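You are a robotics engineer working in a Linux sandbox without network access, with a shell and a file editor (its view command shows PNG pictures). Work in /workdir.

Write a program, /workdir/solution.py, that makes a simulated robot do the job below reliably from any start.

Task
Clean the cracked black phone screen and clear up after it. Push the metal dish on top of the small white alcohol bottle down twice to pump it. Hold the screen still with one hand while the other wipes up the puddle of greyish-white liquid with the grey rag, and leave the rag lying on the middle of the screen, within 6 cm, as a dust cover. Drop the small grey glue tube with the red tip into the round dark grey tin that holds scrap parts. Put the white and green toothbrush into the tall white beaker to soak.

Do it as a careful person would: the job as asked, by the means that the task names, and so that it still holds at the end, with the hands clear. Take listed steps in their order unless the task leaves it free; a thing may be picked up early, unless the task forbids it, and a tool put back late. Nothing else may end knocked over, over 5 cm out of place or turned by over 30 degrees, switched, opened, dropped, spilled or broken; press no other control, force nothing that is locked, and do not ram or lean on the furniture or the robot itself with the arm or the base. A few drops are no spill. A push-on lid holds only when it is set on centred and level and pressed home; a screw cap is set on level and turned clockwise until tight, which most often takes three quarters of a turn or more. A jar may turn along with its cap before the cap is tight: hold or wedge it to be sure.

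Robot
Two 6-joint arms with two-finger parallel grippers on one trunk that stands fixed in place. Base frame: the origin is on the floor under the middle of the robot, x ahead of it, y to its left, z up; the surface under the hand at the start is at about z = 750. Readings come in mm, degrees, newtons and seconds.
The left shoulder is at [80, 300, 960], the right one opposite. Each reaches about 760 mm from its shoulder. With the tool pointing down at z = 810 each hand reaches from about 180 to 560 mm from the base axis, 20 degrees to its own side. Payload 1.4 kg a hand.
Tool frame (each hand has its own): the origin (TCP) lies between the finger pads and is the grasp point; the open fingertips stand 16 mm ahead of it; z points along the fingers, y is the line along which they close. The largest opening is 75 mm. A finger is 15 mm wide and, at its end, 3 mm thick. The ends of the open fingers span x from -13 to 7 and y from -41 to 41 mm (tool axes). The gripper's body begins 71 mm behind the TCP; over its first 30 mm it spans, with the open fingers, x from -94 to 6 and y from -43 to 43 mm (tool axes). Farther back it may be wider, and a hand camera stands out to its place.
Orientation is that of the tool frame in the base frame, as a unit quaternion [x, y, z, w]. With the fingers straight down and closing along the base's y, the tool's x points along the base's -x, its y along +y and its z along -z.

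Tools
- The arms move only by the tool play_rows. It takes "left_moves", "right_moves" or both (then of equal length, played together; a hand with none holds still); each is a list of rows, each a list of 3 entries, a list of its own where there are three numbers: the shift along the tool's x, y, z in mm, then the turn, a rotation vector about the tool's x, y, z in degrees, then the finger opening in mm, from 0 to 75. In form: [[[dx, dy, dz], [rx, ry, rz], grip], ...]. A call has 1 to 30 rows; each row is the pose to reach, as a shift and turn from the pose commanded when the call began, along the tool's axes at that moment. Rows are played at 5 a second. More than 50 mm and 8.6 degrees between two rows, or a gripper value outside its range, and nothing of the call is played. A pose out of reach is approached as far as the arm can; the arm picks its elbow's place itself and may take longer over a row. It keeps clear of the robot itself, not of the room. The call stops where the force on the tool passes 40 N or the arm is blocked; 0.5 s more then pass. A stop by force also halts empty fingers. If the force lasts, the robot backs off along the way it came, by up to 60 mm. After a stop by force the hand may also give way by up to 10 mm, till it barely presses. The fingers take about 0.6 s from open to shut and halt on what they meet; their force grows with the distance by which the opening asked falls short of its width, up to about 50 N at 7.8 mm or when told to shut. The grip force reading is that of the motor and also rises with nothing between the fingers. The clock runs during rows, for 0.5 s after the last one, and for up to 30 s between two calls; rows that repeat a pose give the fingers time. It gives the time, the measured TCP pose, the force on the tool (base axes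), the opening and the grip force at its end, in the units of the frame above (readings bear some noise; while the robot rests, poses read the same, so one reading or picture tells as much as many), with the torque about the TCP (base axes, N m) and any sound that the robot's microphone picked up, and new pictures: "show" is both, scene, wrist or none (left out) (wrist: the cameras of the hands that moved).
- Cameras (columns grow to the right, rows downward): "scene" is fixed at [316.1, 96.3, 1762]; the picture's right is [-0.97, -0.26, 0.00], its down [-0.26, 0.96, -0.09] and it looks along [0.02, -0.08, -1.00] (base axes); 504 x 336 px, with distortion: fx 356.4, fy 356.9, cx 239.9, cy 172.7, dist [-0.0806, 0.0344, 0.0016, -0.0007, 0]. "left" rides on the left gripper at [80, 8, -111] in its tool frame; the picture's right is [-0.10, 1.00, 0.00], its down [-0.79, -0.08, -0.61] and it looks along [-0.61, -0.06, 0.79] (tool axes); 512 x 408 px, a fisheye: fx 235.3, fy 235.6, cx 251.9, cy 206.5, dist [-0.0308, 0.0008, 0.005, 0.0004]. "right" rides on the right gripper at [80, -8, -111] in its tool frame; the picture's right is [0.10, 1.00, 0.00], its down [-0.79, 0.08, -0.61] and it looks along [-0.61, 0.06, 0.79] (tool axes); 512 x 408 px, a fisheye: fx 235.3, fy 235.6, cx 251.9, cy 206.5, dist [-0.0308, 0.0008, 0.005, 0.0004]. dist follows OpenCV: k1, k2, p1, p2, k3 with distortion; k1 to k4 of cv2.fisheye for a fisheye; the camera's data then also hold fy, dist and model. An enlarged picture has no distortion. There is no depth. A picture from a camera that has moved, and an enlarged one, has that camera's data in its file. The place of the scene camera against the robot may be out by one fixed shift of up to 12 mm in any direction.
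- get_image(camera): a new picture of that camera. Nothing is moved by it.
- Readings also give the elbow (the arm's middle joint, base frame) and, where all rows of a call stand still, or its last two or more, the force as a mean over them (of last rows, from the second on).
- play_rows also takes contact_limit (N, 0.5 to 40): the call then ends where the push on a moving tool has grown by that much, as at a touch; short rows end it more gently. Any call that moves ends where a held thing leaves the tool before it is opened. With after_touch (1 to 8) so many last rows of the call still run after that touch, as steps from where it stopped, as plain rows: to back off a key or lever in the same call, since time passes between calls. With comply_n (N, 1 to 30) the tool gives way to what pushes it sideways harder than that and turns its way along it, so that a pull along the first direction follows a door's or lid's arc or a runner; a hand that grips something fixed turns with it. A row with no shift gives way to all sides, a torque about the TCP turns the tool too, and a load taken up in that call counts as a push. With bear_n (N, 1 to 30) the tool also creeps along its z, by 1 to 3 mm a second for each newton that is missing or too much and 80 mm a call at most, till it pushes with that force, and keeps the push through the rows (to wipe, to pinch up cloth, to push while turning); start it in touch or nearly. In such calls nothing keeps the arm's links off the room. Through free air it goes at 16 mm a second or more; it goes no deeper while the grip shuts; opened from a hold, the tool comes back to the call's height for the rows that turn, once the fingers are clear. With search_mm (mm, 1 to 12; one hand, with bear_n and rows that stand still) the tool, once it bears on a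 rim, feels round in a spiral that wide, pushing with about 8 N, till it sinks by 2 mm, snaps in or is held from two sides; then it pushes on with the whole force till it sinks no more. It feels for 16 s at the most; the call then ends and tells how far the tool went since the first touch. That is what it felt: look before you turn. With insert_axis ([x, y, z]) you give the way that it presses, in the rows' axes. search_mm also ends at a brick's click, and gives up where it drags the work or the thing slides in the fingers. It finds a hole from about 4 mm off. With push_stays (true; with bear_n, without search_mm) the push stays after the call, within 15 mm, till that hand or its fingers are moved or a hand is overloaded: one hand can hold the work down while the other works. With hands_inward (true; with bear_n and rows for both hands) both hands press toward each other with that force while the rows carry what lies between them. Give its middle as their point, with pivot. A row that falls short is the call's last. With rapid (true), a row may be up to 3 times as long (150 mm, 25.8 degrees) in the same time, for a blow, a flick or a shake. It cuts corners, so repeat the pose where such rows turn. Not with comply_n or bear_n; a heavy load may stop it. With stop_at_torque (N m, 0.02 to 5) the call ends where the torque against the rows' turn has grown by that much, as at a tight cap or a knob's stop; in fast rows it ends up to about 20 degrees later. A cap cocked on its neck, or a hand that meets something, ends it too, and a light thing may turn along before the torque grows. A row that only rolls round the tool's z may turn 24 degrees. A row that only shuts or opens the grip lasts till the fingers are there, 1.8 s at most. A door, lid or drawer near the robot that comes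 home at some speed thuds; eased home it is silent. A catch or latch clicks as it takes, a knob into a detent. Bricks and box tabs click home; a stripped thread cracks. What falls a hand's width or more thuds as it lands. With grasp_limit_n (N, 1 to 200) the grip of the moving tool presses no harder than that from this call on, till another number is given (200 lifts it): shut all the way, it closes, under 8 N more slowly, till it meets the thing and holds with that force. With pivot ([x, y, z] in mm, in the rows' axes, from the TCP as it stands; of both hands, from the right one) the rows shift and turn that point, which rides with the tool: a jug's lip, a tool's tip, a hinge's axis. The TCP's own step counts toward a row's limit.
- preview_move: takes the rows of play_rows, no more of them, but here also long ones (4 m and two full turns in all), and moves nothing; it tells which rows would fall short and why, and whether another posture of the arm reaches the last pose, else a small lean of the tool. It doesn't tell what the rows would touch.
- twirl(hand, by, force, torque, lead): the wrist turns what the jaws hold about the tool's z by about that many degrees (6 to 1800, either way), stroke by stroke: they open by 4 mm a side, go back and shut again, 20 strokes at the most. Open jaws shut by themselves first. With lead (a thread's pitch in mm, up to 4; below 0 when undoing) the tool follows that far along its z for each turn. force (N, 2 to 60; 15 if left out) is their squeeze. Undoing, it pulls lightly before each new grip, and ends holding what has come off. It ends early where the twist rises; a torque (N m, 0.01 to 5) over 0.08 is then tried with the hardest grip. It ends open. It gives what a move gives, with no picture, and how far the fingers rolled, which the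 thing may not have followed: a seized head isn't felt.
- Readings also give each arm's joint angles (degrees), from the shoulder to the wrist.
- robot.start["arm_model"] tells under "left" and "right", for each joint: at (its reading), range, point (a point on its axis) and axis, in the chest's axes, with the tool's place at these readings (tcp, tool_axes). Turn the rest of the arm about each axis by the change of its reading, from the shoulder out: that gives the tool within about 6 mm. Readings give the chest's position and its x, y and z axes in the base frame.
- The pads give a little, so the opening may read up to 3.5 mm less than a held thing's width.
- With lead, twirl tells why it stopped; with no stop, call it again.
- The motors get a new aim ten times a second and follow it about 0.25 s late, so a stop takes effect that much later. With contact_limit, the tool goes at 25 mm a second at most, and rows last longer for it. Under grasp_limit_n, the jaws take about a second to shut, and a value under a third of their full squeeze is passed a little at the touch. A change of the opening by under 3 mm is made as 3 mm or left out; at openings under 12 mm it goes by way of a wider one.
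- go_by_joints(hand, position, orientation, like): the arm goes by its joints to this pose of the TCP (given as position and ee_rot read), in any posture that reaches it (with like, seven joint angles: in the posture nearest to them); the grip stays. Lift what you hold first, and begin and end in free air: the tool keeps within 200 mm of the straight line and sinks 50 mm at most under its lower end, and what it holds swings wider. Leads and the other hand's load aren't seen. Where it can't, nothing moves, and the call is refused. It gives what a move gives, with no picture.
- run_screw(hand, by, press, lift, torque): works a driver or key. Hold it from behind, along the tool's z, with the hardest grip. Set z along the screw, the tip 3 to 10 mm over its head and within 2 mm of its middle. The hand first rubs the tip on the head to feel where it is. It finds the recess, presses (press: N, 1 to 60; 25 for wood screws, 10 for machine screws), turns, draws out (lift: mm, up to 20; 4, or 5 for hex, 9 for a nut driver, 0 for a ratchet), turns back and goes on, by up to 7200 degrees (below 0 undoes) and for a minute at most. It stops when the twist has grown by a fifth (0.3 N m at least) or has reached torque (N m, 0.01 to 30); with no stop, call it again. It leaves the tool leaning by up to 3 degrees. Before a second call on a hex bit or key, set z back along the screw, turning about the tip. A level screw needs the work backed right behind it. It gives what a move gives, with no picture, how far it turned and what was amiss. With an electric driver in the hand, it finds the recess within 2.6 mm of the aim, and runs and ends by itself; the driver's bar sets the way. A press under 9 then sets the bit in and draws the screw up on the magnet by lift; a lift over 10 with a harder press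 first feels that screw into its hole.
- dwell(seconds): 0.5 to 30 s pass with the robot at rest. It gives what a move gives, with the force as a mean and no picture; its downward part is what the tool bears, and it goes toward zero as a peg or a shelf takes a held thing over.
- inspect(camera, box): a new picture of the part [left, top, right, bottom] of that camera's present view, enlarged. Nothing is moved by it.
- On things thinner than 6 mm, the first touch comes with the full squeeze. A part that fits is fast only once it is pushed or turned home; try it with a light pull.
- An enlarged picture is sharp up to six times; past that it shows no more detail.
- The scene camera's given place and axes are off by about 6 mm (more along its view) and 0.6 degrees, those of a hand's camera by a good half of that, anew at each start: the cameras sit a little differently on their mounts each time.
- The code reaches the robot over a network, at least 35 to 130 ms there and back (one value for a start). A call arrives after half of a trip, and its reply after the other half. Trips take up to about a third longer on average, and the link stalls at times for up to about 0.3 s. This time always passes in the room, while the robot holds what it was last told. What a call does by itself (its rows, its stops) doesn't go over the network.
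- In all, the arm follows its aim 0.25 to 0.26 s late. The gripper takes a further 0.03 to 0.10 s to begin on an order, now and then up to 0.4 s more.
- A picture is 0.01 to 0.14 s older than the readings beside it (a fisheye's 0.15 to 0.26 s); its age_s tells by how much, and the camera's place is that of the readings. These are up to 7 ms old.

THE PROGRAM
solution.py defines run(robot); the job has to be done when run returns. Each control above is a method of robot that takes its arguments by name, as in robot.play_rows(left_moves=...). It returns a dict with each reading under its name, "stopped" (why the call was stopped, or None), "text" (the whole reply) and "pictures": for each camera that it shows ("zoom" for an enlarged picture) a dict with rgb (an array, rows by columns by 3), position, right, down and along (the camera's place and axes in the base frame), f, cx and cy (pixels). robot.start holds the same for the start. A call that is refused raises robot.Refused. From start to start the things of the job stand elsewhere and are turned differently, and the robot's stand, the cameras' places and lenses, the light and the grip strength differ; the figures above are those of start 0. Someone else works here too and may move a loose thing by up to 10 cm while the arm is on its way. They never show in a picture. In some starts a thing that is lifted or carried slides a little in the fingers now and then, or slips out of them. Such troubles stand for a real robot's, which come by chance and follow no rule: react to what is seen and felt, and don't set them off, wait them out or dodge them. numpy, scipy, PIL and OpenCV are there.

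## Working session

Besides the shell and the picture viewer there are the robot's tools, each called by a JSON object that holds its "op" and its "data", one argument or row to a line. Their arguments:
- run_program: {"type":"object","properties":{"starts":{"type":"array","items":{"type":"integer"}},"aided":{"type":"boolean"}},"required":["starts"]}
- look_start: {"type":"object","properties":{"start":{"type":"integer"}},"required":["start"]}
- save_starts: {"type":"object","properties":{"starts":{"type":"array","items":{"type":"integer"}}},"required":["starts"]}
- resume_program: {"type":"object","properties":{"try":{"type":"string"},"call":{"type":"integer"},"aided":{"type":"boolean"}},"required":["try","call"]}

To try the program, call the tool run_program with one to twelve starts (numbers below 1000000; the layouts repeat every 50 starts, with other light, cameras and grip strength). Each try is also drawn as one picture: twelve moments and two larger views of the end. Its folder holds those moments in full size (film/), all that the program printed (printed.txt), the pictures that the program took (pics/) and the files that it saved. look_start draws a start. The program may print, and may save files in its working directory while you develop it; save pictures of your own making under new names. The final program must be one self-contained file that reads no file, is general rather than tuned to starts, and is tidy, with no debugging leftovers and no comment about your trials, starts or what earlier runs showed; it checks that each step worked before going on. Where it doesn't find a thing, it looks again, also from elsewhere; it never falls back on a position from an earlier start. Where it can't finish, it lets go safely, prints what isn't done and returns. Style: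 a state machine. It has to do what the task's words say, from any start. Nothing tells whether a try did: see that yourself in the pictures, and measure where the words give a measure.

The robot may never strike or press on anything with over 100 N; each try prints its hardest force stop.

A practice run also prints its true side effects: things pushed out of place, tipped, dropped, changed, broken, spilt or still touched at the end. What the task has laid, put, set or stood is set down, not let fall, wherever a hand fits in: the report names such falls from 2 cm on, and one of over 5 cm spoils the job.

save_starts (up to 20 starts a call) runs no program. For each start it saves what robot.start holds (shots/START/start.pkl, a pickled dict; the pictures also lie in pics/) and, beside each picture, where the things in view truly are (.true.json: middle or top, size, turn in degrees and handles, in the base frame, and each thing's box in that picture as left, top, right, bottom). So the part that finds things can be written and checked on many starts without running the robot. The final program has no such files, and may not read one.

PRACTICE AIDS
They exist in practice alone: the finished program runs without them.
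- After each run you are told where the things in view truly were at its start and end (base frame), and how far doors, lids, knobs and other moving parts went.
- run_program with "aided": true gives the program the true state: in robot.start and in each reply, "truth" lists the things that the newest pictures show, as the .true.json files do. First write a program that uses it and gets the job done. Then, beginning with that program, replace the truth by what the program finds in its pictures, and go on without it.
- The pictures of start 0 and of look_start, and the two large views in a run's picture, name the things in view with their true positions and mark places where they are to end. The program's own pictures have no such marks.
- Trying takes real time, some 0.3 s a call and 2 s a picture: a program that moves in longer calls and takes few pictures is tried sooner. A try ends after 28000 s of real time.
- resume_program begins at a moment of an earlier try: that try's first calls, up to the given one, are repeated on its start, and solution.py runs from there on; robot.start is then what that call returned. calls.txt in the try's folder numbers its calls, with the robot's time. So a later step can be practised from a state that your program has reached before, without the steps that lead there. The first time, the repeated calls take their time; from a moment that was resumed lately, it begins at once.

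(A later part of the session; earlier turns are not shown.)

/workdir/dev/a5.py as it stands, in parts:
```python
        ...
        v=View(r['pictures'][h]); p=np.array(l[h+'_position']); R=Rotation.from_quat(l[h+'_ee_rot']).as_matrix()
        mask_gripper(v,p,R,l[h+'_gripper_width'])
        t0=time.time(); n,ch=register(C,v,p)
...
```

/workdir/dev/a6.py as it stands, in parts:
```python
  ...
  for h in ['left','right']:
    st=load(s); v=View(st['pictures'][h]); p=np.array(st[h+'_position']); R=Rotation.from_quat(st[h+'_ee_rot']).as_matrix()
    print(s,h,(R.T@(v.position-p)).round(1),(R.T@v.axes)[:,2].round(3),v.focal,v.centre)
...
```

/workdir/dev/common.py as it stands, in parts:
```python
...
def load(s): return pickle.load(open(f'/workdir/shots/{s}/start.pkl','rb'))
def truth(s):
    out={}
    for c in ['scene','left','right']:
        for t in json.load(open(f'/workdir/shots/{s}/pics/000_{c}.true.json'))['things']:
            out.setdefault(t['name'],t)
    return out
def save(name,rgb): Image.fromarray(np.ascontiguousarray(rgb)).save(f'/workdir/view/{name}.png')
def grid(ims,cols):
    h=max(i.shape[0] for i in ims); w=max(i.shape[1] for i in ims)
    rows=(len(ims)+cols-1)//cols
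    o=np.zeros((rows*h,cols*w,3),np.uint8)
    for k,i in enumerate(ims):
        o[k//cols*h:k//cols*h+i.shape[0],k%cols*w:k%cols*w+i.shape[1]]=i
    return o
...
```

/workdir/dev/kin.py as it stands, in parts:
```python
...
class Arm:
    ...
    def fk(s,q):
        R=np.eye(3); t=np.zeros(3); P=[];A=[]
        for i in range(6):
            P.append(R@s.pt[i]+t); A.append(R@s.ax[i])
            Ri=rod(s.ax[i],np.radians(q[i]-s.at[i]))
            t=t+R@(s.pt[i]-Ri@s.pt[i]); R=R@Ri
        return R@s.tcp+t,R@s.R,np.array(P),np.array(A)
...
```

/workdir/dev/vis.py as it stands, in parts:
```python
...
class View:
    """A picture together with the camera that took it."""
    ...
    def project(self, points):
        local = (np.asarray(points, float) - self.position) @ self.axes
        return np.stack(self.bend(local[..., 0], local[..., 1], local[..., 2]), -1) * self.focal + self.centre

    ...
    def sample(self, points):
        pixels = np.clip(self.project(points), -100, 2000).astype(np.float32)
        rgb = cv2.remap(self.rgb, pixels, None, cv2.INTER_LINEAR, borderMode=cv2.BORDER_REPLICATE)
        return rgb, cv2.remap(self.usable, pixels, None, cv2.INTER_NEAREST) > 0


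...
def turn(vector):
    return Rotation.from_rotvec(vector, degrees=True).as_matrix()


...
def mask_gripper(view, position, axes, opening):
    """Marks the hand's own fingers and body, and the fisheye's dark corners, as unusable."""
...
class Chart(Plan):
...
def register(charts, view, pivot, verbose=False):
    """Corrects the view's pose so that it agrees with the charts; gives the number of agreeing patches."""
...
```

View /workdir/view/g1.png

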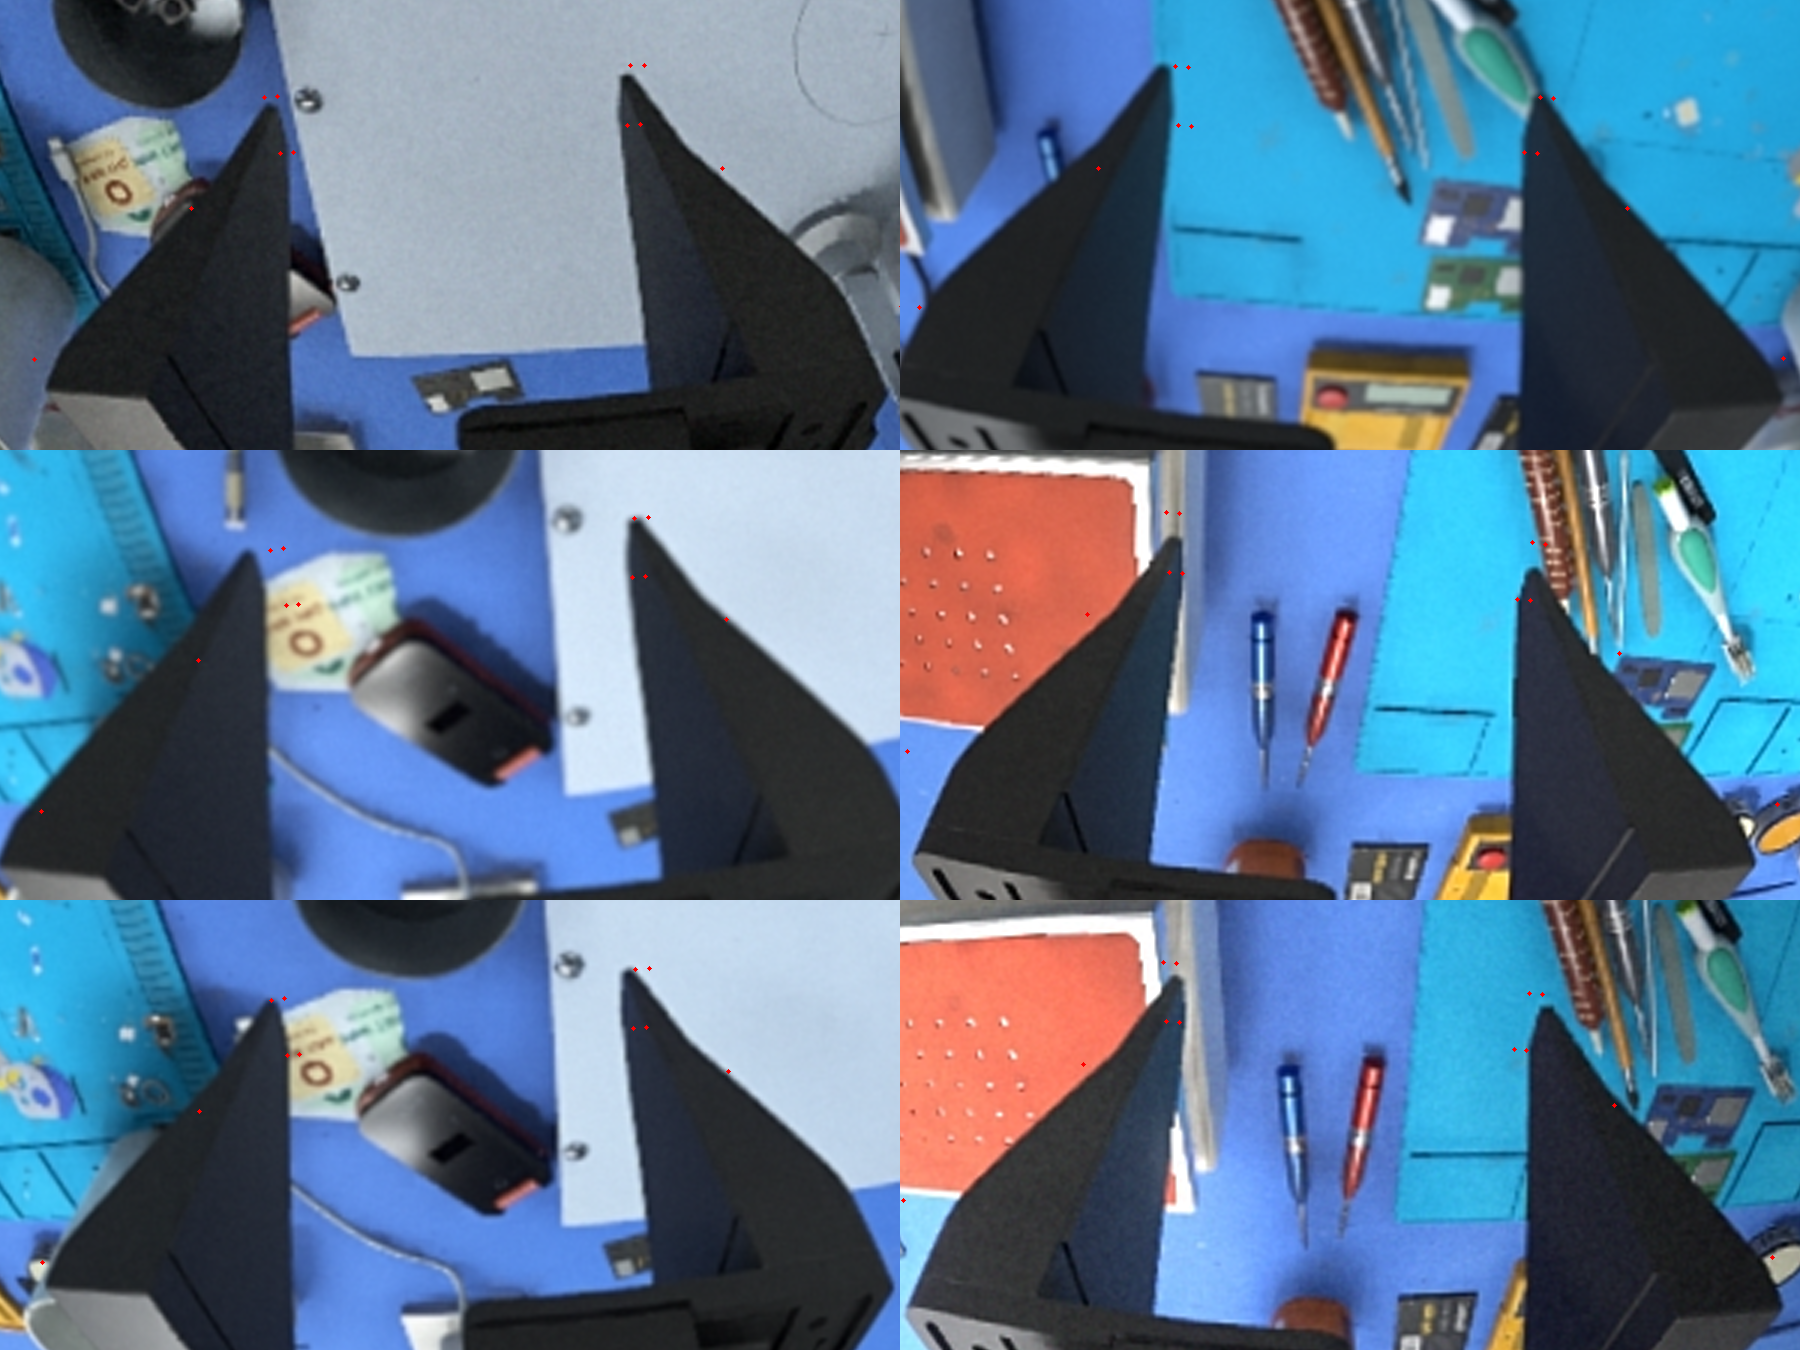

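```bash
cd /workdir/dev; cat > a7.py <<'E'
from common import *
from vis import *
np.set_printoptions(suppress=True,linewidth=200,precision=2)
L=pickle.load(open(f'../runs/005_start9/log.pkl','rb'))
for t,h,l,r in L[:16]:
    if h:
        v=View(r['pictures'][h]); p=np.array(l[h+'_position']); R=Rotation.from_quat(l[h+'_ee_rot']).as_matrix()
        print(h,R.T@(v.position-p),l[h+'_gripper_width'])
ZO=np.array([14,11,7,3,-1,-5,-10,-15,-20,-25,-30,-35,-40.]); ZI=np.array([12,8,4,0,-5,-10,-15,-20,-25,-30.])
def model(m,side,w=75):
    to=m[:len(ZO)]; yi=m[len(ZO):len(ZO)+len(ZI)]; tip=m[-1]
    O=np.stack([0*ZO+6.5,w/2+to,ZO],1); I=np.stack([-8-(16-ZI)*.89,w/2+yi,ZI],1)
    T=np.array([[tip,w/2+1.5,16.]])
    P=np.r_[O,I,T]; P[:,1]*=side
    tang=np.r_[np.gradient(O,axis=0),np.gradient(I,axis=0),[[0,1,0]]]; tang[:,1]*=side
    out=np.r_[np.tile([0,side,0],(len(O),1)),np.tile([0,-side,0],(len(I),1)),[[1,0,0]]]
    return P,tang,out
m=np.r_[np.interp(-ZO,[-16,20,55],[3,9,26]),0*ZI,5.]
data=[]
for s in range(30):
    st=load(s)
    for h in ['left','right']:
        v=View(st['pictures'][h]); p=np.array(st[h+'_position']); R=Rotation.from_quat(st[h+'_ee_rot']).as_matrix()
        v.position=np.array([80.3,8 if h=='left' else -8,-110.6]); v.axes=R.T@v.axes
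        data.append([v,v.position.copy(),v.axes.copy(),np.zeros(6),h,cv2.GaussianBlur(v.rgb.max(2).astype(np.float32),(0,0),.7)])
def setp(d,c): d[0].position=d[1]+c[:3]; d[0].axes=turn(c[3:])@d[2]
def pix(d,m,c):
    setp(d,c); return d[0].project(np.r_[model(m,-1)[0],model(m,1)[0]])
def edges(d,m,reach):
    setp(d,d[3]); v=d[0]; P,T,O=[np.r_[a,b] for a,b in zip(model(m,-1),model(m,1))]
    u=v.project(P); t=v.project(P+.01*T)-u; n=np.stack([t[:,1],-t[:,0]],1); n/=np.linalg.norm(n,axis=1)[:,None]
    n*=np.sign(np.sum(n*(v.project(P+.01*O)-u),1))[:,None]
    k=np.arange(-reach,reach+.01,.1); q=u[:,None]+k[None,:,None]*n[:,None]
    f=lambda q: ndimage.map_coordinates(d[5],[q[...,1],q[...,0]],order=1)
    g=f(q+n[:,None])-f(q-n[:,None]); g=ndimage.gaussian_filter1d(g,4,axis=1); i=g.argmax(1)
    return q[np.arange(len(q)),i],n,g.max(1)>15
for d in data:
    best=(-1e9,)
    P=np.r_[model(m,-1)[0],model(m,1)[0]]; O=np.r_[model(m,-1)[2],model(m,1)[2]]
    setp(d,np.zeros(6)); a=d[0].project(P+1.5*O); b=d[0].project(P-1.5*O)
    for du in range(-16,17):
        for dv in range(-16,17):
            f=lambda q: d[5][(q[:,1]+dv).round().astype(int),(q[:,0]+du).round().astype(int)]
            sc=np.clip(f(a)-f(b),-60,60); sc=sc.sum()
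            if sc>best[0]: best=(sc,du,dv)
    d[3][:3]=-(d[2][:,0]*best[1]+d[2][:,1]*best[2])*140/235
sig=np.array([3.5,3.5,3.5,.35,.35,.35])
for it in range(10):
    E=[edges(d,m,4 if it<3 else 2) for d in data]
    def res(d,e,m,c): return np.sum((pix(d,m,c)-e[0])*e[1],1)*e[2]
    for d,e in zip(data,E):
        d[3]=least_squares(lambda c:np.r_[res(d,e,m,c)/.3,c/sig],d[3],loss='soft_l1').x
    mean=np.mean([d[3]*([1,1,1,1,1,1] if d[4]=='left' else [1,-1,1,-1,1,-1]) for d in data],0)
    for d in data: d[3]=d[3]-mean*([1,1,1,1,1,1] if d[4]=='left' else [1,-1,1,-1,1,-1])*[1,0,1,0,1,0]
    r=least_squares(lambda m:np.concatenate([res(d,e,m,d[3]) for d,e in zip(data,E)])/.3,m,loss='soft_l1'); m=r.x
    print(it,np.median(np.abs(r.fun))*.3,mean)
print(m[:len(ZO)],m[len(ZO):-1],m[-1]); C=np.array([d[3] for d in data]); print(C.std(0),np.abs(C).max(0))
ims=[]
for d in data[:4]:
    im=cv2.resize(d[0].rgb,None,fx=3,fy=3,interpolation=cv2.INTER_CUBIC)
    for q in pix(d,m,d[3]): cv2.circle(im,tuple(((q+.5)*3).astype(int)),1,(255,0,0),-1)
    ims.append(im[480:800,400:1100]); print(d[3])
save('g1',grid(ims,2))
E
python3 a7.py
```

```text
left [  79.98    8.84 -109.53] 75.0
right [  79.82   -9.29 -110.88] 75.0
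left [  80.13    8.38 -109.87] 75.0
left [  80.22    8.42 -109.97] 75.0
left [  80.1     8.35 -109.52] 29.7
left [  79.96    8.55 -110.24] 0.0
left [  80.12    8.76 -110.37] 0.0
left [  80.77    8.26 -110.36] 0.0
0 0.29852828828158556 [-5.57  1.55  0.46  0.18  2.54  0.55]
1 0.09954584417285839 [-0.22  0.21  0.45 -0.05  0.1  -0.03]
2 0.09698178592339987 [-0.02 -0.17  0.04 -0.13  0.02 -0.16]
3 0.09566711917006189 [-0.02 -0.2   0.   -0.13  0.01 -0.17]
4 0.09702983457903148 [-0.03 -0.19 -0.02 -0.13  0.02 -0.17]
5 0.09776442652636251 [-0.03 -0.19 -0.01 -0.13  0.02 -0.16]
6 0.0980181636831226 [-0.02 -0.19 -0.01 -0.13  0.01 -0.17]
7 0.09705768232556629 [-0.03 -0.19 -0.   -0.13  0.02 -0.16]
8 0.09674390257099448 [-0.02 -0.18 -0.01 -0.13  0.01 -0.16]
9 0.09775174997401452 [-0.03 -0.19 -0.   -0.13  0.02 -0.16]
[ 2.6   3.22  3.92  4.62  5.31  6.05  6.93  8.57 10.63 12.73 14.8  16.87 18.95] [0.76 0.76 0.77 0.96 1.22 1.5  1.82 2.11 2.37 2.62] 5.7877400034948945
[3.09 1.86 3.54 0.24 0.2  0.25] [8.85 4.85 8.65 0.5  0.58 0.53]
[ 2.84  1.19 -3.23 -0.27  0.07 -0.3 ]
[-2.03  1.43  3.73 -0.08 -0.52  0.22]
[-4.83  1.61  7.59 -0.44 -0.1  -0.39]
[ 4.93  0.76 -0.76  0.28 -0.26 -0.18]
```

View /workdir/view/g1.png

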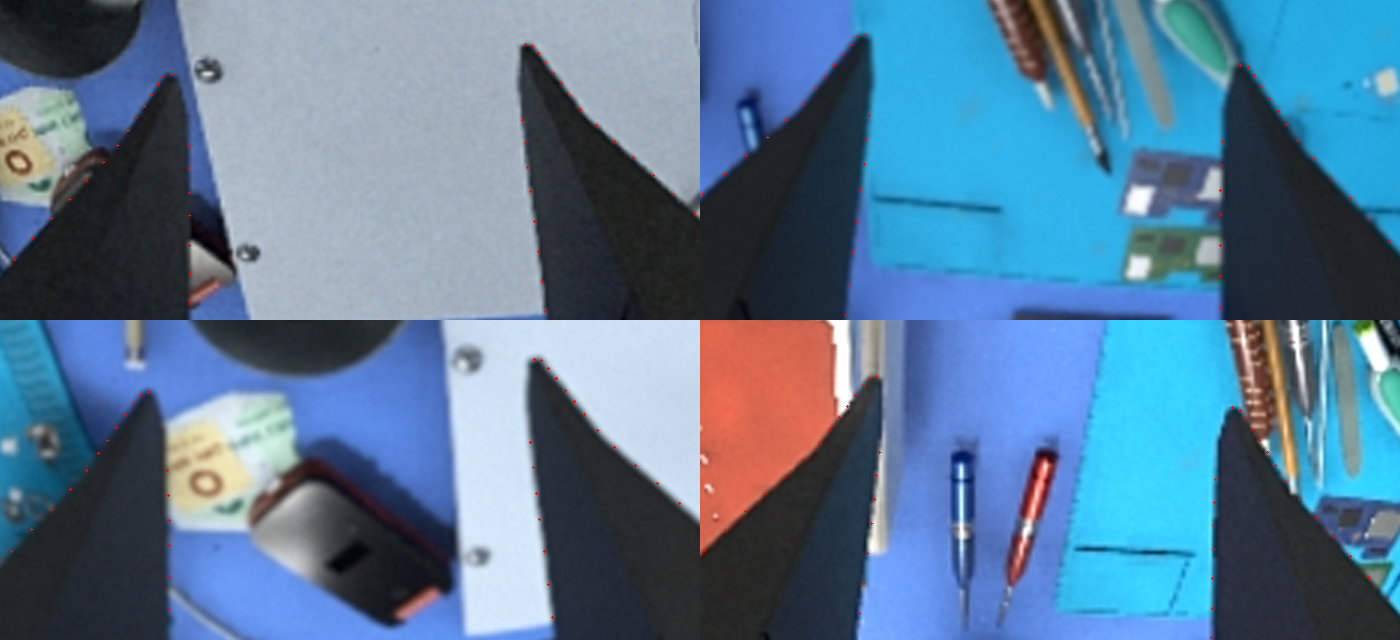

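```bash
cd /workdir/dev; cat >> vis.py <<'E'


def finger_edges(opening):
    """Points on the fingers' outline in the tool frame, with the outline's direction and its outward side."""
    z = np.array([14, 11, 7, 3, -1, -5, -10, -15, -20, -25, -30, -35, -40.0])
    outer = np.stack([0 * z + 6.5, np.interp(-z, [-14, -11, 10, 15, 40], [2.6, 3.2, 6.9, 8.55, 18.95]), z], 1)
    z = np.array([12, 8, 4, 0, -5, -10, -15, -20, -25, -30.0])
    inner = np.stack([-8 - 0.89 * (16 - z), np.interp(-z, [-4, 30], [0.76, 2.65]), z], 1)
    points = np.r_[outer, inner, [[5.8, 1.5, 16]]] + [0, opening / 2, 0]
    along = np.r_[np.gradient(outer, axis=0), np.gradient(inner, axis=0), [[0, 1, 0]]]
    outward = np.array([[0, 1, 0]] * len(outer) + [[0, -1, 0]] * len(inner) + [[1, 0, 0]])
    return [np.r_[part, part * [1, -1, 1]] for part in (points, along, outward)]


def fit_mount(picture, position, axes, opening):
    """The hand camera's true place and axes in the tool frame, from the outline of the open fingers."""
    view = View(picture)
    given = (view.position - position) @ axes, axes.T @ view.axes
    light = cv2.GaussianBlur(view.rgb.max(2).astype(np.float32), (0, 0), 0.7)
    points, along, outward = finger_edges(opening)

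    def pixels(change, points):
        view.position, view.axes = given[0] + change[:3], turn(change[3:]) @ given[1]
        return view.project(points)

    def brightness(at):
        return ndimage.map_coordinates(light, [at[..., 1], at[..., 0]], order=1)

    change = np.zeros(6)
    shifts = np.mgrid[-20:21, -20:21].reshape(2, -1).T[:, None]
    contrast = (brightness(pixels(change, points + 1.5 * outward) + shifts)
                - brightness(pixels(change, points - 1.5 * outward) + shifts))
    best = shifts[np.argmax(np.clip(contrast, -60, 60).sum(1)), 0]
    change[:3] = -given[1][:, :2] @ best * 140 / view.focal[0]
    spread = np.array([3.5, 3.5, 3.5, 0.35, 0.35, 0.35])
    for reach in (5, 4, 3, 2):
        at = pixels(change, points)
        normal = (pixels(change, points + 0.01 * along) - at)[:, ::-1] * [1, -1]
        normal *= np.sign(np.sum(normal * (pixels(change, points + 0.01 * outward) - at), 1))[:, None]
        normal /= np.linalg.norm(normal, axis=1)[:, None]
        line = at[:, None] + np.arange(-reach, reach, 0.1)[:, None] * normal[:, None]
        step = ndimage.gaussian_filter1d(brightness(line + normal[:, None]) - brightness(line - normal[:, None]), 4)
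        edge, clear = line[np.arange(len(line)), step.argmax(1)], step.max(1) > 15
        fit = least_squares(lambda c: np.r_[np.sum((pixels(c, points) - edge) * normal, 1) * clear / 0.3, c / spread],
                            change, loss="soft_l1")
        change = fit.x
    agreeing = np.mean(clear & (np.abs(fit.fun[:-6]) < 1.5))
    return given[0] + change[:3], turn(change[3:]) @ given[1], agreeing
E
cat > a8.py <<'E'
from common import *
from vis import *
from kin import Arm
np.set_printoptions(suppress=True,linewidth=200,precision=1)
print([round(fit_mount(load(s)['pictures'][h],np.array(load(s)[h+'_position']),Rotation.from_quat(load(s)[h+'_ee_rot']).as_matrix(),75)[2],2).item() for s in range(30) for h in ('left','right')])
D=[]
for s in [5,9,22]:
    L=pickle.load(open(f'../runs/005_start{s}/log.pkl','rb')); st=L[0][2]
    V=[View(list(r['pictures'].values())[0]) for t,h,l,r in L if t in('scene','tile')]
    C=[Chart(V,(200,-420),(860,420),st_) for st_ in (2.5,1.25)]
    for hand in ['left','right']:
        mp,ma,_=fit_mount(st['pictures'][hand],np.array(st[hand+'_position']),Rotation.from_quat(st[hand+'_ee_rot']).as_matrix(),75)
        rows=[]
        for t,h,l,r in [('start',hand,st,st)]+L:
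            if h!=hand or t=='park': continue
            v=View(r['pictures'][h]); p=np.array(l[h+'_position']); R=Rotation.from_quat(l[h+'_ee_rot']).as_matrix()
            v.position=p+R@mp; v.axes=R@ma
            mask_gripper(v,p,R,l[h+'_gripper_width'])
            n,ch=register(C,v,p)
            if n and n[0]>60: rows.append((t,np.array(l[h+'_joint angles']),p,R,ch))
        D.append((s,hand,st,rows))
pickle.dump([(s,h,{k:v for k,v in st.items() if k!='pictures'},r) for s,h,st,r in D],open('reg.pkl','wb'))
E
python3 a8.py
cat > a9.py <<'E'
from common import *
from kin import *
np.set_printoptions(suppress=True,linewidth=200,precision=1)
D=pickle.load(open('reg.pkl','rb'))
def Hm(a,q,p,R):
    _,_,P,A=a.fk(q); k=np.pi/180
    J=np.r_[np.cross(A,p-P).T*k,A.T]
    hand=p+R@[-44,0,-110]
    tq=np.array([np.cross(hand-P[i],[0,0,-1])@A[i] for i in range(6)])/300
    W=np.r_[np.cross(np.eye(3),p-[400,0,750]).T*k,np.eye(3)]
    T=np.r_[np.eye(3),np.zeros((3,3))]
    M=np.r_[R,np.zeros((3,3))]; MR=np.r_[np.zeros((3,3)),R]
    S=np.r_[p-[400,0,750],0,0,0][:,None]
    return np.c_[J,J*tq,T,W,M,MR,S],J
sig=np.r_[[1,1,1,2,2,4],[.01,.7,.7,2,2,.01],[9,9,3],[.4,.4,.6],[1,1,1],[.5,.5,.5],.012]
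for s,h,st,rows in D:
    a=Arm(st,h); x=np.zeros(len(sig)); P=np.diag(sig**2); print(s,h)
    for t,q,p,R,ch in rows:
        H,J=Hm(a,q[a.idx],p,R); N=np.diag([.7,.7,.7,.25,.25,.25])**2+J@np.diag([.1,.1,.1,.2,.2,.2])**2@J.T
        S=H@P@H.T+N; e=ch-H@x; K=P@H.T@np.linalg.inv(S); x=x+K@e; P=P-K@H@P
        print('  ',t.ljust(7),ch,'innov',e,'sd',np.sqrt(np.diag(S)))
    print('  x',x[:6],x[6:12],x[12:15],x[15:18],x[18:24],'%.3f'%x[-1])
E
python3 a9.py | cut -c1-150
```

```text
[0.96, 0.92, 0.96, 0.88, 0.94, 0.9, 0.9, 0.94, 0.96, 0.85, 0.94, 0.92, 0.9, 0.81, 0.96, 0.81, 0.96, 0.88, 0.85, 0.98, 0.96, 0.85, 0.9, 0.98, 0.83, 0.75, 0.81, 0.77, 0.94, 0.9, 0.83, 0.83, 0.88, 0.94, 0.9, 0.88, 0.85, 0.79, 0.92, 0.88, 0.98, 0.92, 0.96, 0.81, 0.96, 0.77, 0.9, 0.94, 0.94, 0.9, 0.98, 0.9, 0.92, 0.94, 0.94, 0.88, 0.96, 0.83, 0.9, 0.94]
5 left
   start   [  5.9 -11.6  -2.7  -1.2   2.7   2.1] innov [  5.9 -11.6  -2.7  -1.2   2.7   2.1] sd [14.4 13.2  9.5  2.1  2.8  4.2]
   tin     [  6.  -11.4  -2.3  -0.8   2.3   2.2] innov [-0.2 -0.3 -0.7  0.3 -0.3  0.2] sd [1.8 1.7 1.6 0.5 0.5 0.5]
   screen  [12.   0.2 -6.2  1.   3.1  1.5] innov [ 8.1  6.8 -4.9  1.  -0.6  0. ] sd [4.  3.2 2.  0.5 0.7 0.5]
   screen  [12.8  0.5 -5.8  1.   2.7  1.4] innov [ 0.8  0.6 -1.6  0.3 -0.5 -0.3] sd [1.9 1.5 1.4 0.4 0.5 0.4]
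   dish    [  6.9  -0.9 -19.   -0.2   3.7   0.5] innov [-1.7  2.1 -1.4 -0.6  0.5 -0.1] sd [2.9 2.5 3.7 0.7 0.9 0.6]
  x [-0.7  0.2 -0.1  3.2 -0.8  1.3] [ 0.  -0.1  0.1  0.8  1.7 -0. ] [20.1 -5.2 -3.2] [ 0.2 -0.6 -0.1] [-0.  -0.1 -0.4  0.3 -0.3 -0. ] -0.020
5 right
   start   [ 9.3 -2.1 -2.  -3.  -3.2  4.9] innov [ 9.3 -2.1 -2.  -3.  -3.2  4.9] sd [14.3 13.2  9.3  2.1  2.7  4.2]
   rag     [10.1  0.9 -6.5 -0.9 -4.6  4.6] innov [ 0.2 -3.5 -3.1 -0.1 -0.4 -0.3] sd [4.2 4.1 1.9 0.6 0.6 0.5]
   rag     [10.5  1.3 -5.2 -1.  -4.9  4.8] innov [ 0.2  0.2 -0.5 -0.1 -0.3  0.1] sd [1.8 1.6 1.3 0.4 0.4 0.4]
   screen  [ 9.9  0.1 -5.5 -0.9 -5.5  3.9] innov [ 0.9 -2.4 -0.1 -0.3  0.1 -0.2] sd [1.8 1.7 1.5 0.4 0.4 0.4]
   brush   [ 9.4  4.9 -2.2 -1.4 -4.2  5.1] innov [-2.2  2.7 -0.8 -0.1  0.2  0.4] sd [1.8 1.6 1.7 0.5 0.5 0.4]
   brush   [ 9.8  4.6 -1.5 -1.3 -4.3  5.1] innov [-1.3  1.4 -0.5  0.2 -0.1  0.3] sd [1.6 1.4 1.3 0.4 0.4 0.4]
   brush   [ 8.7  8.2 -0.4 -1.1 -4.3  4.8] innov [ 0.1 -0.1 -0.7 -0.5 -0.2 -0.1] sd [1.8 1.8 1.3 0.5 0.5 0.4]
   brush   [ 3.  -0.2 -7.7 -1.8 -5.   5. ] innov [-0.1  0.2  0.2 -0.   0.4  0.3] sd [1.6 1.5 1.3 0.4 0.4 0.4]
  x [ 1.  -0.2 -0.  -2.3  3.1 -3.4] [ 0.   0.1 -0.1 -0.1  0.4 -0. ] [-2.3 -0.8 -1.3] [-0.2 -0.6  0.3] [-1.2  0.2 -0.2 -0.2 -0.1 -0.1] -0.013
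9 left
   start   [-9.2 -3.6  0.7  0.7  1.8  2.3] innov [-9.2 -3.6  0.7  0.7  1.8  2.3] sd [14.4 13.2  9.5  2.1  2.8  4.2]
   tin     [-8.4 -1.   1.9  1.5  1.4  2.4] innov [-0.1  0.8  1.8  0.4 -0.2  0.1] sd [2.7 2.5 2.2 0.5 0.5 0.5]
   tube    [-8.8 -0.3  2.6  2.3  0.7  2.2] innov [-1.3 -0.7  1.   0.7 -0.5 -0.1] sd [2.2 2.  1.5 0.4 0.5 0.4]
   tube    [-9.3 -1.3  1.7  2.2  0.9  2.2] innov [-0.9 -1.  -0.1  0.4 -0.1 -0. ] sd [1.7 1.6 1.3 0.4 0.4 0.4]
   screen  [-6.7  0.5 -3.9  2.6  1.9  2.6] innov [ 1.9  2.2 -3.6  0.7 -0.4  0.1] sd [2.1 1.9 1.8 0.4 0.5 0.4]
   screen  [-6.1  0.7 -3.2  2.9  2.1  2.4] innov [ 1.   1.3 -0.7  0.6  0.  -0.2] sd [1.7 1.5 1.5 0.4 0.4 0.4]
   dish    [ -7.6  -3.8 -12.5  -0.4   2.6   1.8] innov [-0.2 -1.  -6.   0.2  0.4 -0.5] sd [2.7 2.4 3.9 0.5 0.7 0.4]
   dish    [ -6.7   1.7 -10.    0.5   2.9   2.3] innov [-0.3  2.1  2.6  1.  -0.2  1. ] sd [1.7 2.1 2.4 0.5 0.6 0.5]
   dish    [-6.3  1.  -9.6  0.2  2.8  2.1] innov [-0.   0.7  2.8  0.2 -0.4  0. ] sd [1.3 1.8 2.2 0.4 0.4 0.4]
  x [ 0.3 -0.1 -0.1  2.1  1.6  2.5] [ 0.   0.3  0.3  0.4  1.8 -0. ] [ 1.7 -5.   2.3] [-0.1 -0.4 -0. ] [ 0.9 -0.3 -0.4  0.3 -0.3  0. ] 0.001
9 right
   start   [-10.6 -11.1   0.6  -0.5  -0.1   6.4] innov [-10.6 -11.1   0.6  -0.5  -0.1   6.4] sd [14.4 13.2  9.4  2.1  2.8  4.2]
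   rag     [-11.2 -12.6   0.5  -0.9  -0.7   6.1] innov [-1.1 -1.5  0.1 -0.4 -0.4 -0.3] sd [2.4 2.2 1.5 0.5 0.5 0.5]
   rag     [-10.9 -11.7   0.2  -1.2  -1.    6.1] innov [-0.   0.2 -0.4 -0.4 -0.4 -0.1] sd [1.8 1.5 1.3 0.4 0.4 0.4]
   screen  [-10.5 -13.8  -3.5  -0.8  -2.8   5.8] innov [ 1.1 -2.6 -2.3 -0.  -0.7 -0. ] sd [1.9 1.7 1.5 0.4 0.4 0.4]
   brush   [-5.1 -8.2  2.2 -1.1  0.2  6.4] innov [ 2.3  1.9  1.6 -0.4  0.5  0.1] sd [2.4 1.8 2.4 0.5 0.5 0.4]
   brush   [-4.9 -8.9  1.5 -1.   0.3  6.4] innov [ 0.4 -0.  -0.9 -0.1  0.1  0.2] sd [1.6 1.5 1.5 0.4 0.4 0.4]
   brush   [-3.2 -7.9  1.8 -0.1  0.1  6. ] innov [ 1.2 -3.8 -0.2  1.6 -0.3 -0.3] sd [1.8 1.9 1.4 0.5 0.5 0.4]
   brush   [-12.5  -6.7  -0.9  -0.1  -1.8   6.1] innov [-0.4  0.1 -1.4  0.5  0.1  0.1] sd [1.8 1.6 1.4 0.4 0.5 0.4]
  x [ 0.5 -1.2  1.5 -0.5  1.1 -5.4] [ 0.   0.2  0.5 -0.4  0.4 -0. ] [-3.2 -4.5  0.5] [ 0.  -0.3  0.2] [ 0.5  0.1 -0.5 -0.3 -0.5 -0.1] 0.008
22 left
   start   [-2.  -5.2  2.3  0.7 -2.6  0. ] innov [-2.  -5.2  2.3  0.7 -2.6  0. ] sd [14.3 13.2  9.4  2.1  2.7  4.2]
   tin     [-3.3 -8.3 -0.2  0.1 -3.3  0.3] innov [-1.3 -1.4 -0.6  0.1 -0.8  0.3] sd [2.7 2.8 2.1 0.5 0.5 0.5]
   tube    [-1.7 -9.1 -0.2 -0.2 -2.5  0.2] innov [ 0.9  1.5 -2.9  0.3  0.3  0. ] sd [2.5 2.1 1.8 0.5 0.6 0.4]
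   tube    [-2.  -9.1  0.6 -0.2 -2.6  0.2] innov [-0.4  0.3  0.1  0.2 -0.1  0. ] sd [1.7 1.5 1.3 0.4 0.4 0.4]
   screen  [-3.3 -8.2  0.1  0.3 -2.8  0.5] innov [ 0.6  3.3 -0.4  0.7 -0.2  0.1] sd [2.3 2.  1.5 0.5 0.5 0.4]
   screen  [-3.2 -7.7  0.3  0.2 -2.8  0.4] innov [-0.   1.3  0.2  0.4 -0.2 -0.1] sd [1.7 1.5 1.4 0.4 0.4 0.4]
   dish    [-7.  -7.3  8.  -0.2 -1.8  0.4] innov [ 0.4  0.5  0.3 -0.1  0.1  0.2] sd [2.1 2.2 3.3 0.6 0.7 0.5]
   dish    [-5.6 -8.6  7.5  0.4 -1.5  0.3] innov [ 1.3 -1.2 -0.3  0.5  0.3  0.1] sd [1.3 1.7 2.1 0.4 0.4 0.4]
  x [ 0.2 -0.9  0.8 -2.3  0.6  0. ] [ 0.   0.5 -0.   1.4  1.5  0. ] [-5.4 -6.7  1.1] [ 0.5 -0.6  0.2] [-0.3  0.2 -0.1  0.1 -0.3 -0. ] 0.007
22 right
   start   [-0.4 -8.3  1.5 -0.  -3.2  0.7] innov [-0.4 -8.3  1.5 -0.  -3.2  0.7] sd [14.4 13.2  9.3  2.1  2.7  4.2]
   rag     [-2.7 -1.4  1.7  1.  -3.   0.3] innov [-2.4  1.1  1.2 -0.2 -0.2 -0.4] sd [3.5 3.5 2.  0.5 0.6 0.5]
   rag     [-3.5 -2.2  0.2  1.3 -3.5  0.3] innov [-1.6 -1.4 -0.8  0.2 -0.5 -0.2] sd [1.8 1.6 1.2 0.4 0.4 0.4]
   screen  [-3.8 -2.6  1.6  1.3 -3.2  0.1] innov [ 0.3 -2.9 -0.3 -0.2 -0.2 -0.2] sd [1.8 1.6 1.4 0.4 0.4 0.4]
   brush   [-2.8 -3.7  1.3  1.2 -3.2  0.6] innov [-1.5 -0.4 -0.1  0.  -0.3  0.2] sd [1.8 1.6 1.6 0.5 0.5 0.4]
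   brush   [-2.7 -3.5  1.1  1.1 -3.2  0.5] innov [-0.7  0.1  0.2 -0.1 -0.2  0.1] sd [1.6 1.4 1.3 0.4 0.4 0.4]
   brush   [-3.6 -0.   0.8  1.1 -3.   0.1] innov [ 0.8  1.1 -1.1 -0.8 -0.7 -0.3] sd [1.8 1.8 1.3 0.5 0.5 0.4]
   brush   [-3.  -4.3 -0.3 -0.1 -3.5  0.4] innov [ 0.1  1.9 -0.4 -0.2  0.   0. ] sd [1.7 1.4 1.3 0.4 0.5 0.4]
  x [ 0.5  0.2 -0.3 -2.7  0.4  0.2] [ 0.   0.1 -0.3  0.4  0.6 -0. ] [-13.8  -9.9   2.1] [-0.1 -0.3  0.1] [ 0.6 -0.  -0.3 -0.2 -0.2  0. ] 0.002
```

```bash
cd /workdir/dev; cat > a10.py <<'E'
from common import *
from vis import *
np.set_printoptions(suppress=True,linewidth=200,precision=0)
L=pickle.load(open('../runs/004_start0/log.pkl','rb'))
Z=[View(L[i]['pictures']['zoom']) for i in (4,5,6,7)]
def strip(v,c,yaw,z,l,w,res=.2):
    a,b=np.meshgrid(np.arange(-l,l,res),np.arange(w,-w,-res)); cs,sn=np.cos(np.radians(yaw)),np.sin(np.radians(yaw))
    im=v.sample(np.stack([c[0]+a*cs-b*sn,c[1]+a*sn+b*cs,0*a+z],-1))[0].copy()
    for k in range(0,im.shape[1],int(10/res)): im[:8,k]=255
    for k in range(0,im.shape[0],int(10/res)): im[k,:8]=255
    return im
a=strip(Z[1],(458,-224),45,762,90,30); b=strip(Z[2],(355,108),-4,754,50,20); c=strip(Z[3],(675,25),0,846,40,40); d=strip(Z[3],(565,20),0,866,70,70,.35); e=strip(Z[2],(400,185),0,785,60,60,.3)
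f=strip(Z[0],(340,-130),-90,755,140,60,.35)
o=np.zeros((1050,1400,3),np.uint8)
o[:300,:900]=a; o[:200,900:]=b; o[300:700,:400]=c; o[300:700,400:800]=d[:400,:400]; o[300:700,800:1200]=e; o[700:700+f.shape[0],:f.shape[1]]=f
save('g1',o)
# colour statistics
for s in range(0,30,2):
    st=load(s); t=truth(s); row=[]
    for cam in ['scene','right']:
        v=View(st['pictures'][cam]); sc=np.array(t['cracked phone screen']['centre'])
        pts={'mat':sc+[75,-70,0],'tab':sc+[120,-330,-3],'rag':np.array(t['grey cleaning rag']['centre'])+[0,-3,12],'scr':sc+[0,45,0],'pud':sc+[3,-25,0]}
        for n,p in pts.items():
            g=np.mgrid[-6:7:2,-6:7:2,0:1].reshape(3,-1).T+p
            c=np.median(v.sample(g[None])[0][0],0).astype(np.uint8); h=cv2.cvtColor(c[None,None],cv2.COLOR_RGB2HSV)[0,0]
            row.append('%s %3d %3d %3d'%(n,int(h[0])*2,h[1],h[2]))
    print(' | '.join(row))
E
python3 a10.py
```

```text
mat 196 208 212 | tab 200  26  30 | rag 128  18  99 | scr 200  40  19 | pud 188  15 140 | mat 198 214 226 | tab 220 158 207 | rag 146  19 120 | scr 204  34  37 | pud 208  18 152
mat 196 198 243 | tab 240  21  48 | rag 142  12 169 | scr 220  57  27 | pud 216  16 163 | mat 196 207 169 | tab 220 149 231 | rag 150  11  90 | scr 202 181  24 | pud 204  13  98
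mat 194 200 227 | tab 218 152 212 | rag  92  25 132 | scr 150  27  19 | pud 106   7 150 | mat 194 211 255 | tab 214 149 101 | rag 110  18 183 | scr 196  24  42 | pud 180  12 170
mat 194 197 199 | tab  40  42  36 | rag  50  40 120 | scr  30  24  21 | pud  32  28 155 | mat 196 215 174 | tab 220 154 161 | rag  84  26  98 | scr 192  33  39 | pud 106   8 122
mat 196 208 234 | tab 220 164 204 | rag 136  21 147 | scr 204  49  26 | pud 190  18 155 | mat 196 218 188 | tab 220 160 174 | rag 144  21 124 | scr 196  39  26 | pud 190  21 136
mat 192 196 255 | tab 180  12  43 | rag 114  18 156 | scr 180   9  28 | pud  68  10 182 | mat 194 205 242 | tab 220 142 215 | rag  78  24 138 | scr 196  22  46 | pud  60   9 169
mat 198 210 240 | tab 210  57  54 | rag 156  19 174 | scr 200  64  24 | pud 202  17 162 | mat 196 210 237 | tab 220 144 220 | rag  96  19 177 | scr 160  29  26 | pud 136   6 171
mat 196 207 218 | tab 216  69  63 | rag 126  19 122 | scr 196  44  23 | pud 198  12 144 | mat 194 210 255 | tab 220 153 249 | rag 162  18 180 | scr 196  23  44 | pud 202  16 177
mat 198 213 225 | tab 218 158 179 | rag 162  26 155 | scr 210  51  20 | pud 198  24 146 | mat 196 212 244 | tab 222 151 209 | rag  94  13 174 | scr 180   7  37 | pud 200   5 165
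mat 198 212 207 | tab 204  21 244 | rag 168  32 118 | scr 180  51  20 | pud 196  22 141 | mat 196 213 218 | tab 220 155 197 | rag 106  19 119 | scr 196  26  40 | pud 150  10 152
mat 196 207 217 | tab   0   0  37 | rag  90  22 141 | scr 210  24  21 | pud 120   5 147 | mat 196 210 209 | tab 210 147  71 | rag  86  21 143 | scr 180  23  22 | pud  90   4 140
mat 196 199 201 | tab 220 151 182 | rag  56  30 120 | scr   0   9  27 | pud  30  14 141 | mat 198 214 234 | tab 220 154 204 | rag 128  13 153 | scr 200  26  29 | pud 206  15 154
mat 198 209 223 | tab 228  67  19 | rag 160  13 116 | scr 216  58  22 | pud 216  17 149 | mat 198 216 255 | tab 220 165 251 | rag 186  33 138 | scr 202  52  39 | pud 206  39 177
mat 194 203 227 | tab  90  15  33 | rag  90  26 139 | scr 200  27  28 | pud 120   8 156 | mat 194 208 233 | tab 202 136  77 | rag  90  24 167 | scr 180  17  30 | pud  94  11 165
mat 200 213 254 | tab 222 170 229 | rag 190  30 153 | scr 218  73  28 | pud 214  38 170 | mat 200 221 220 | tab 222 166 209 | rag 198  30 137 | scr 214  56  32 | pud 214  35 155
```

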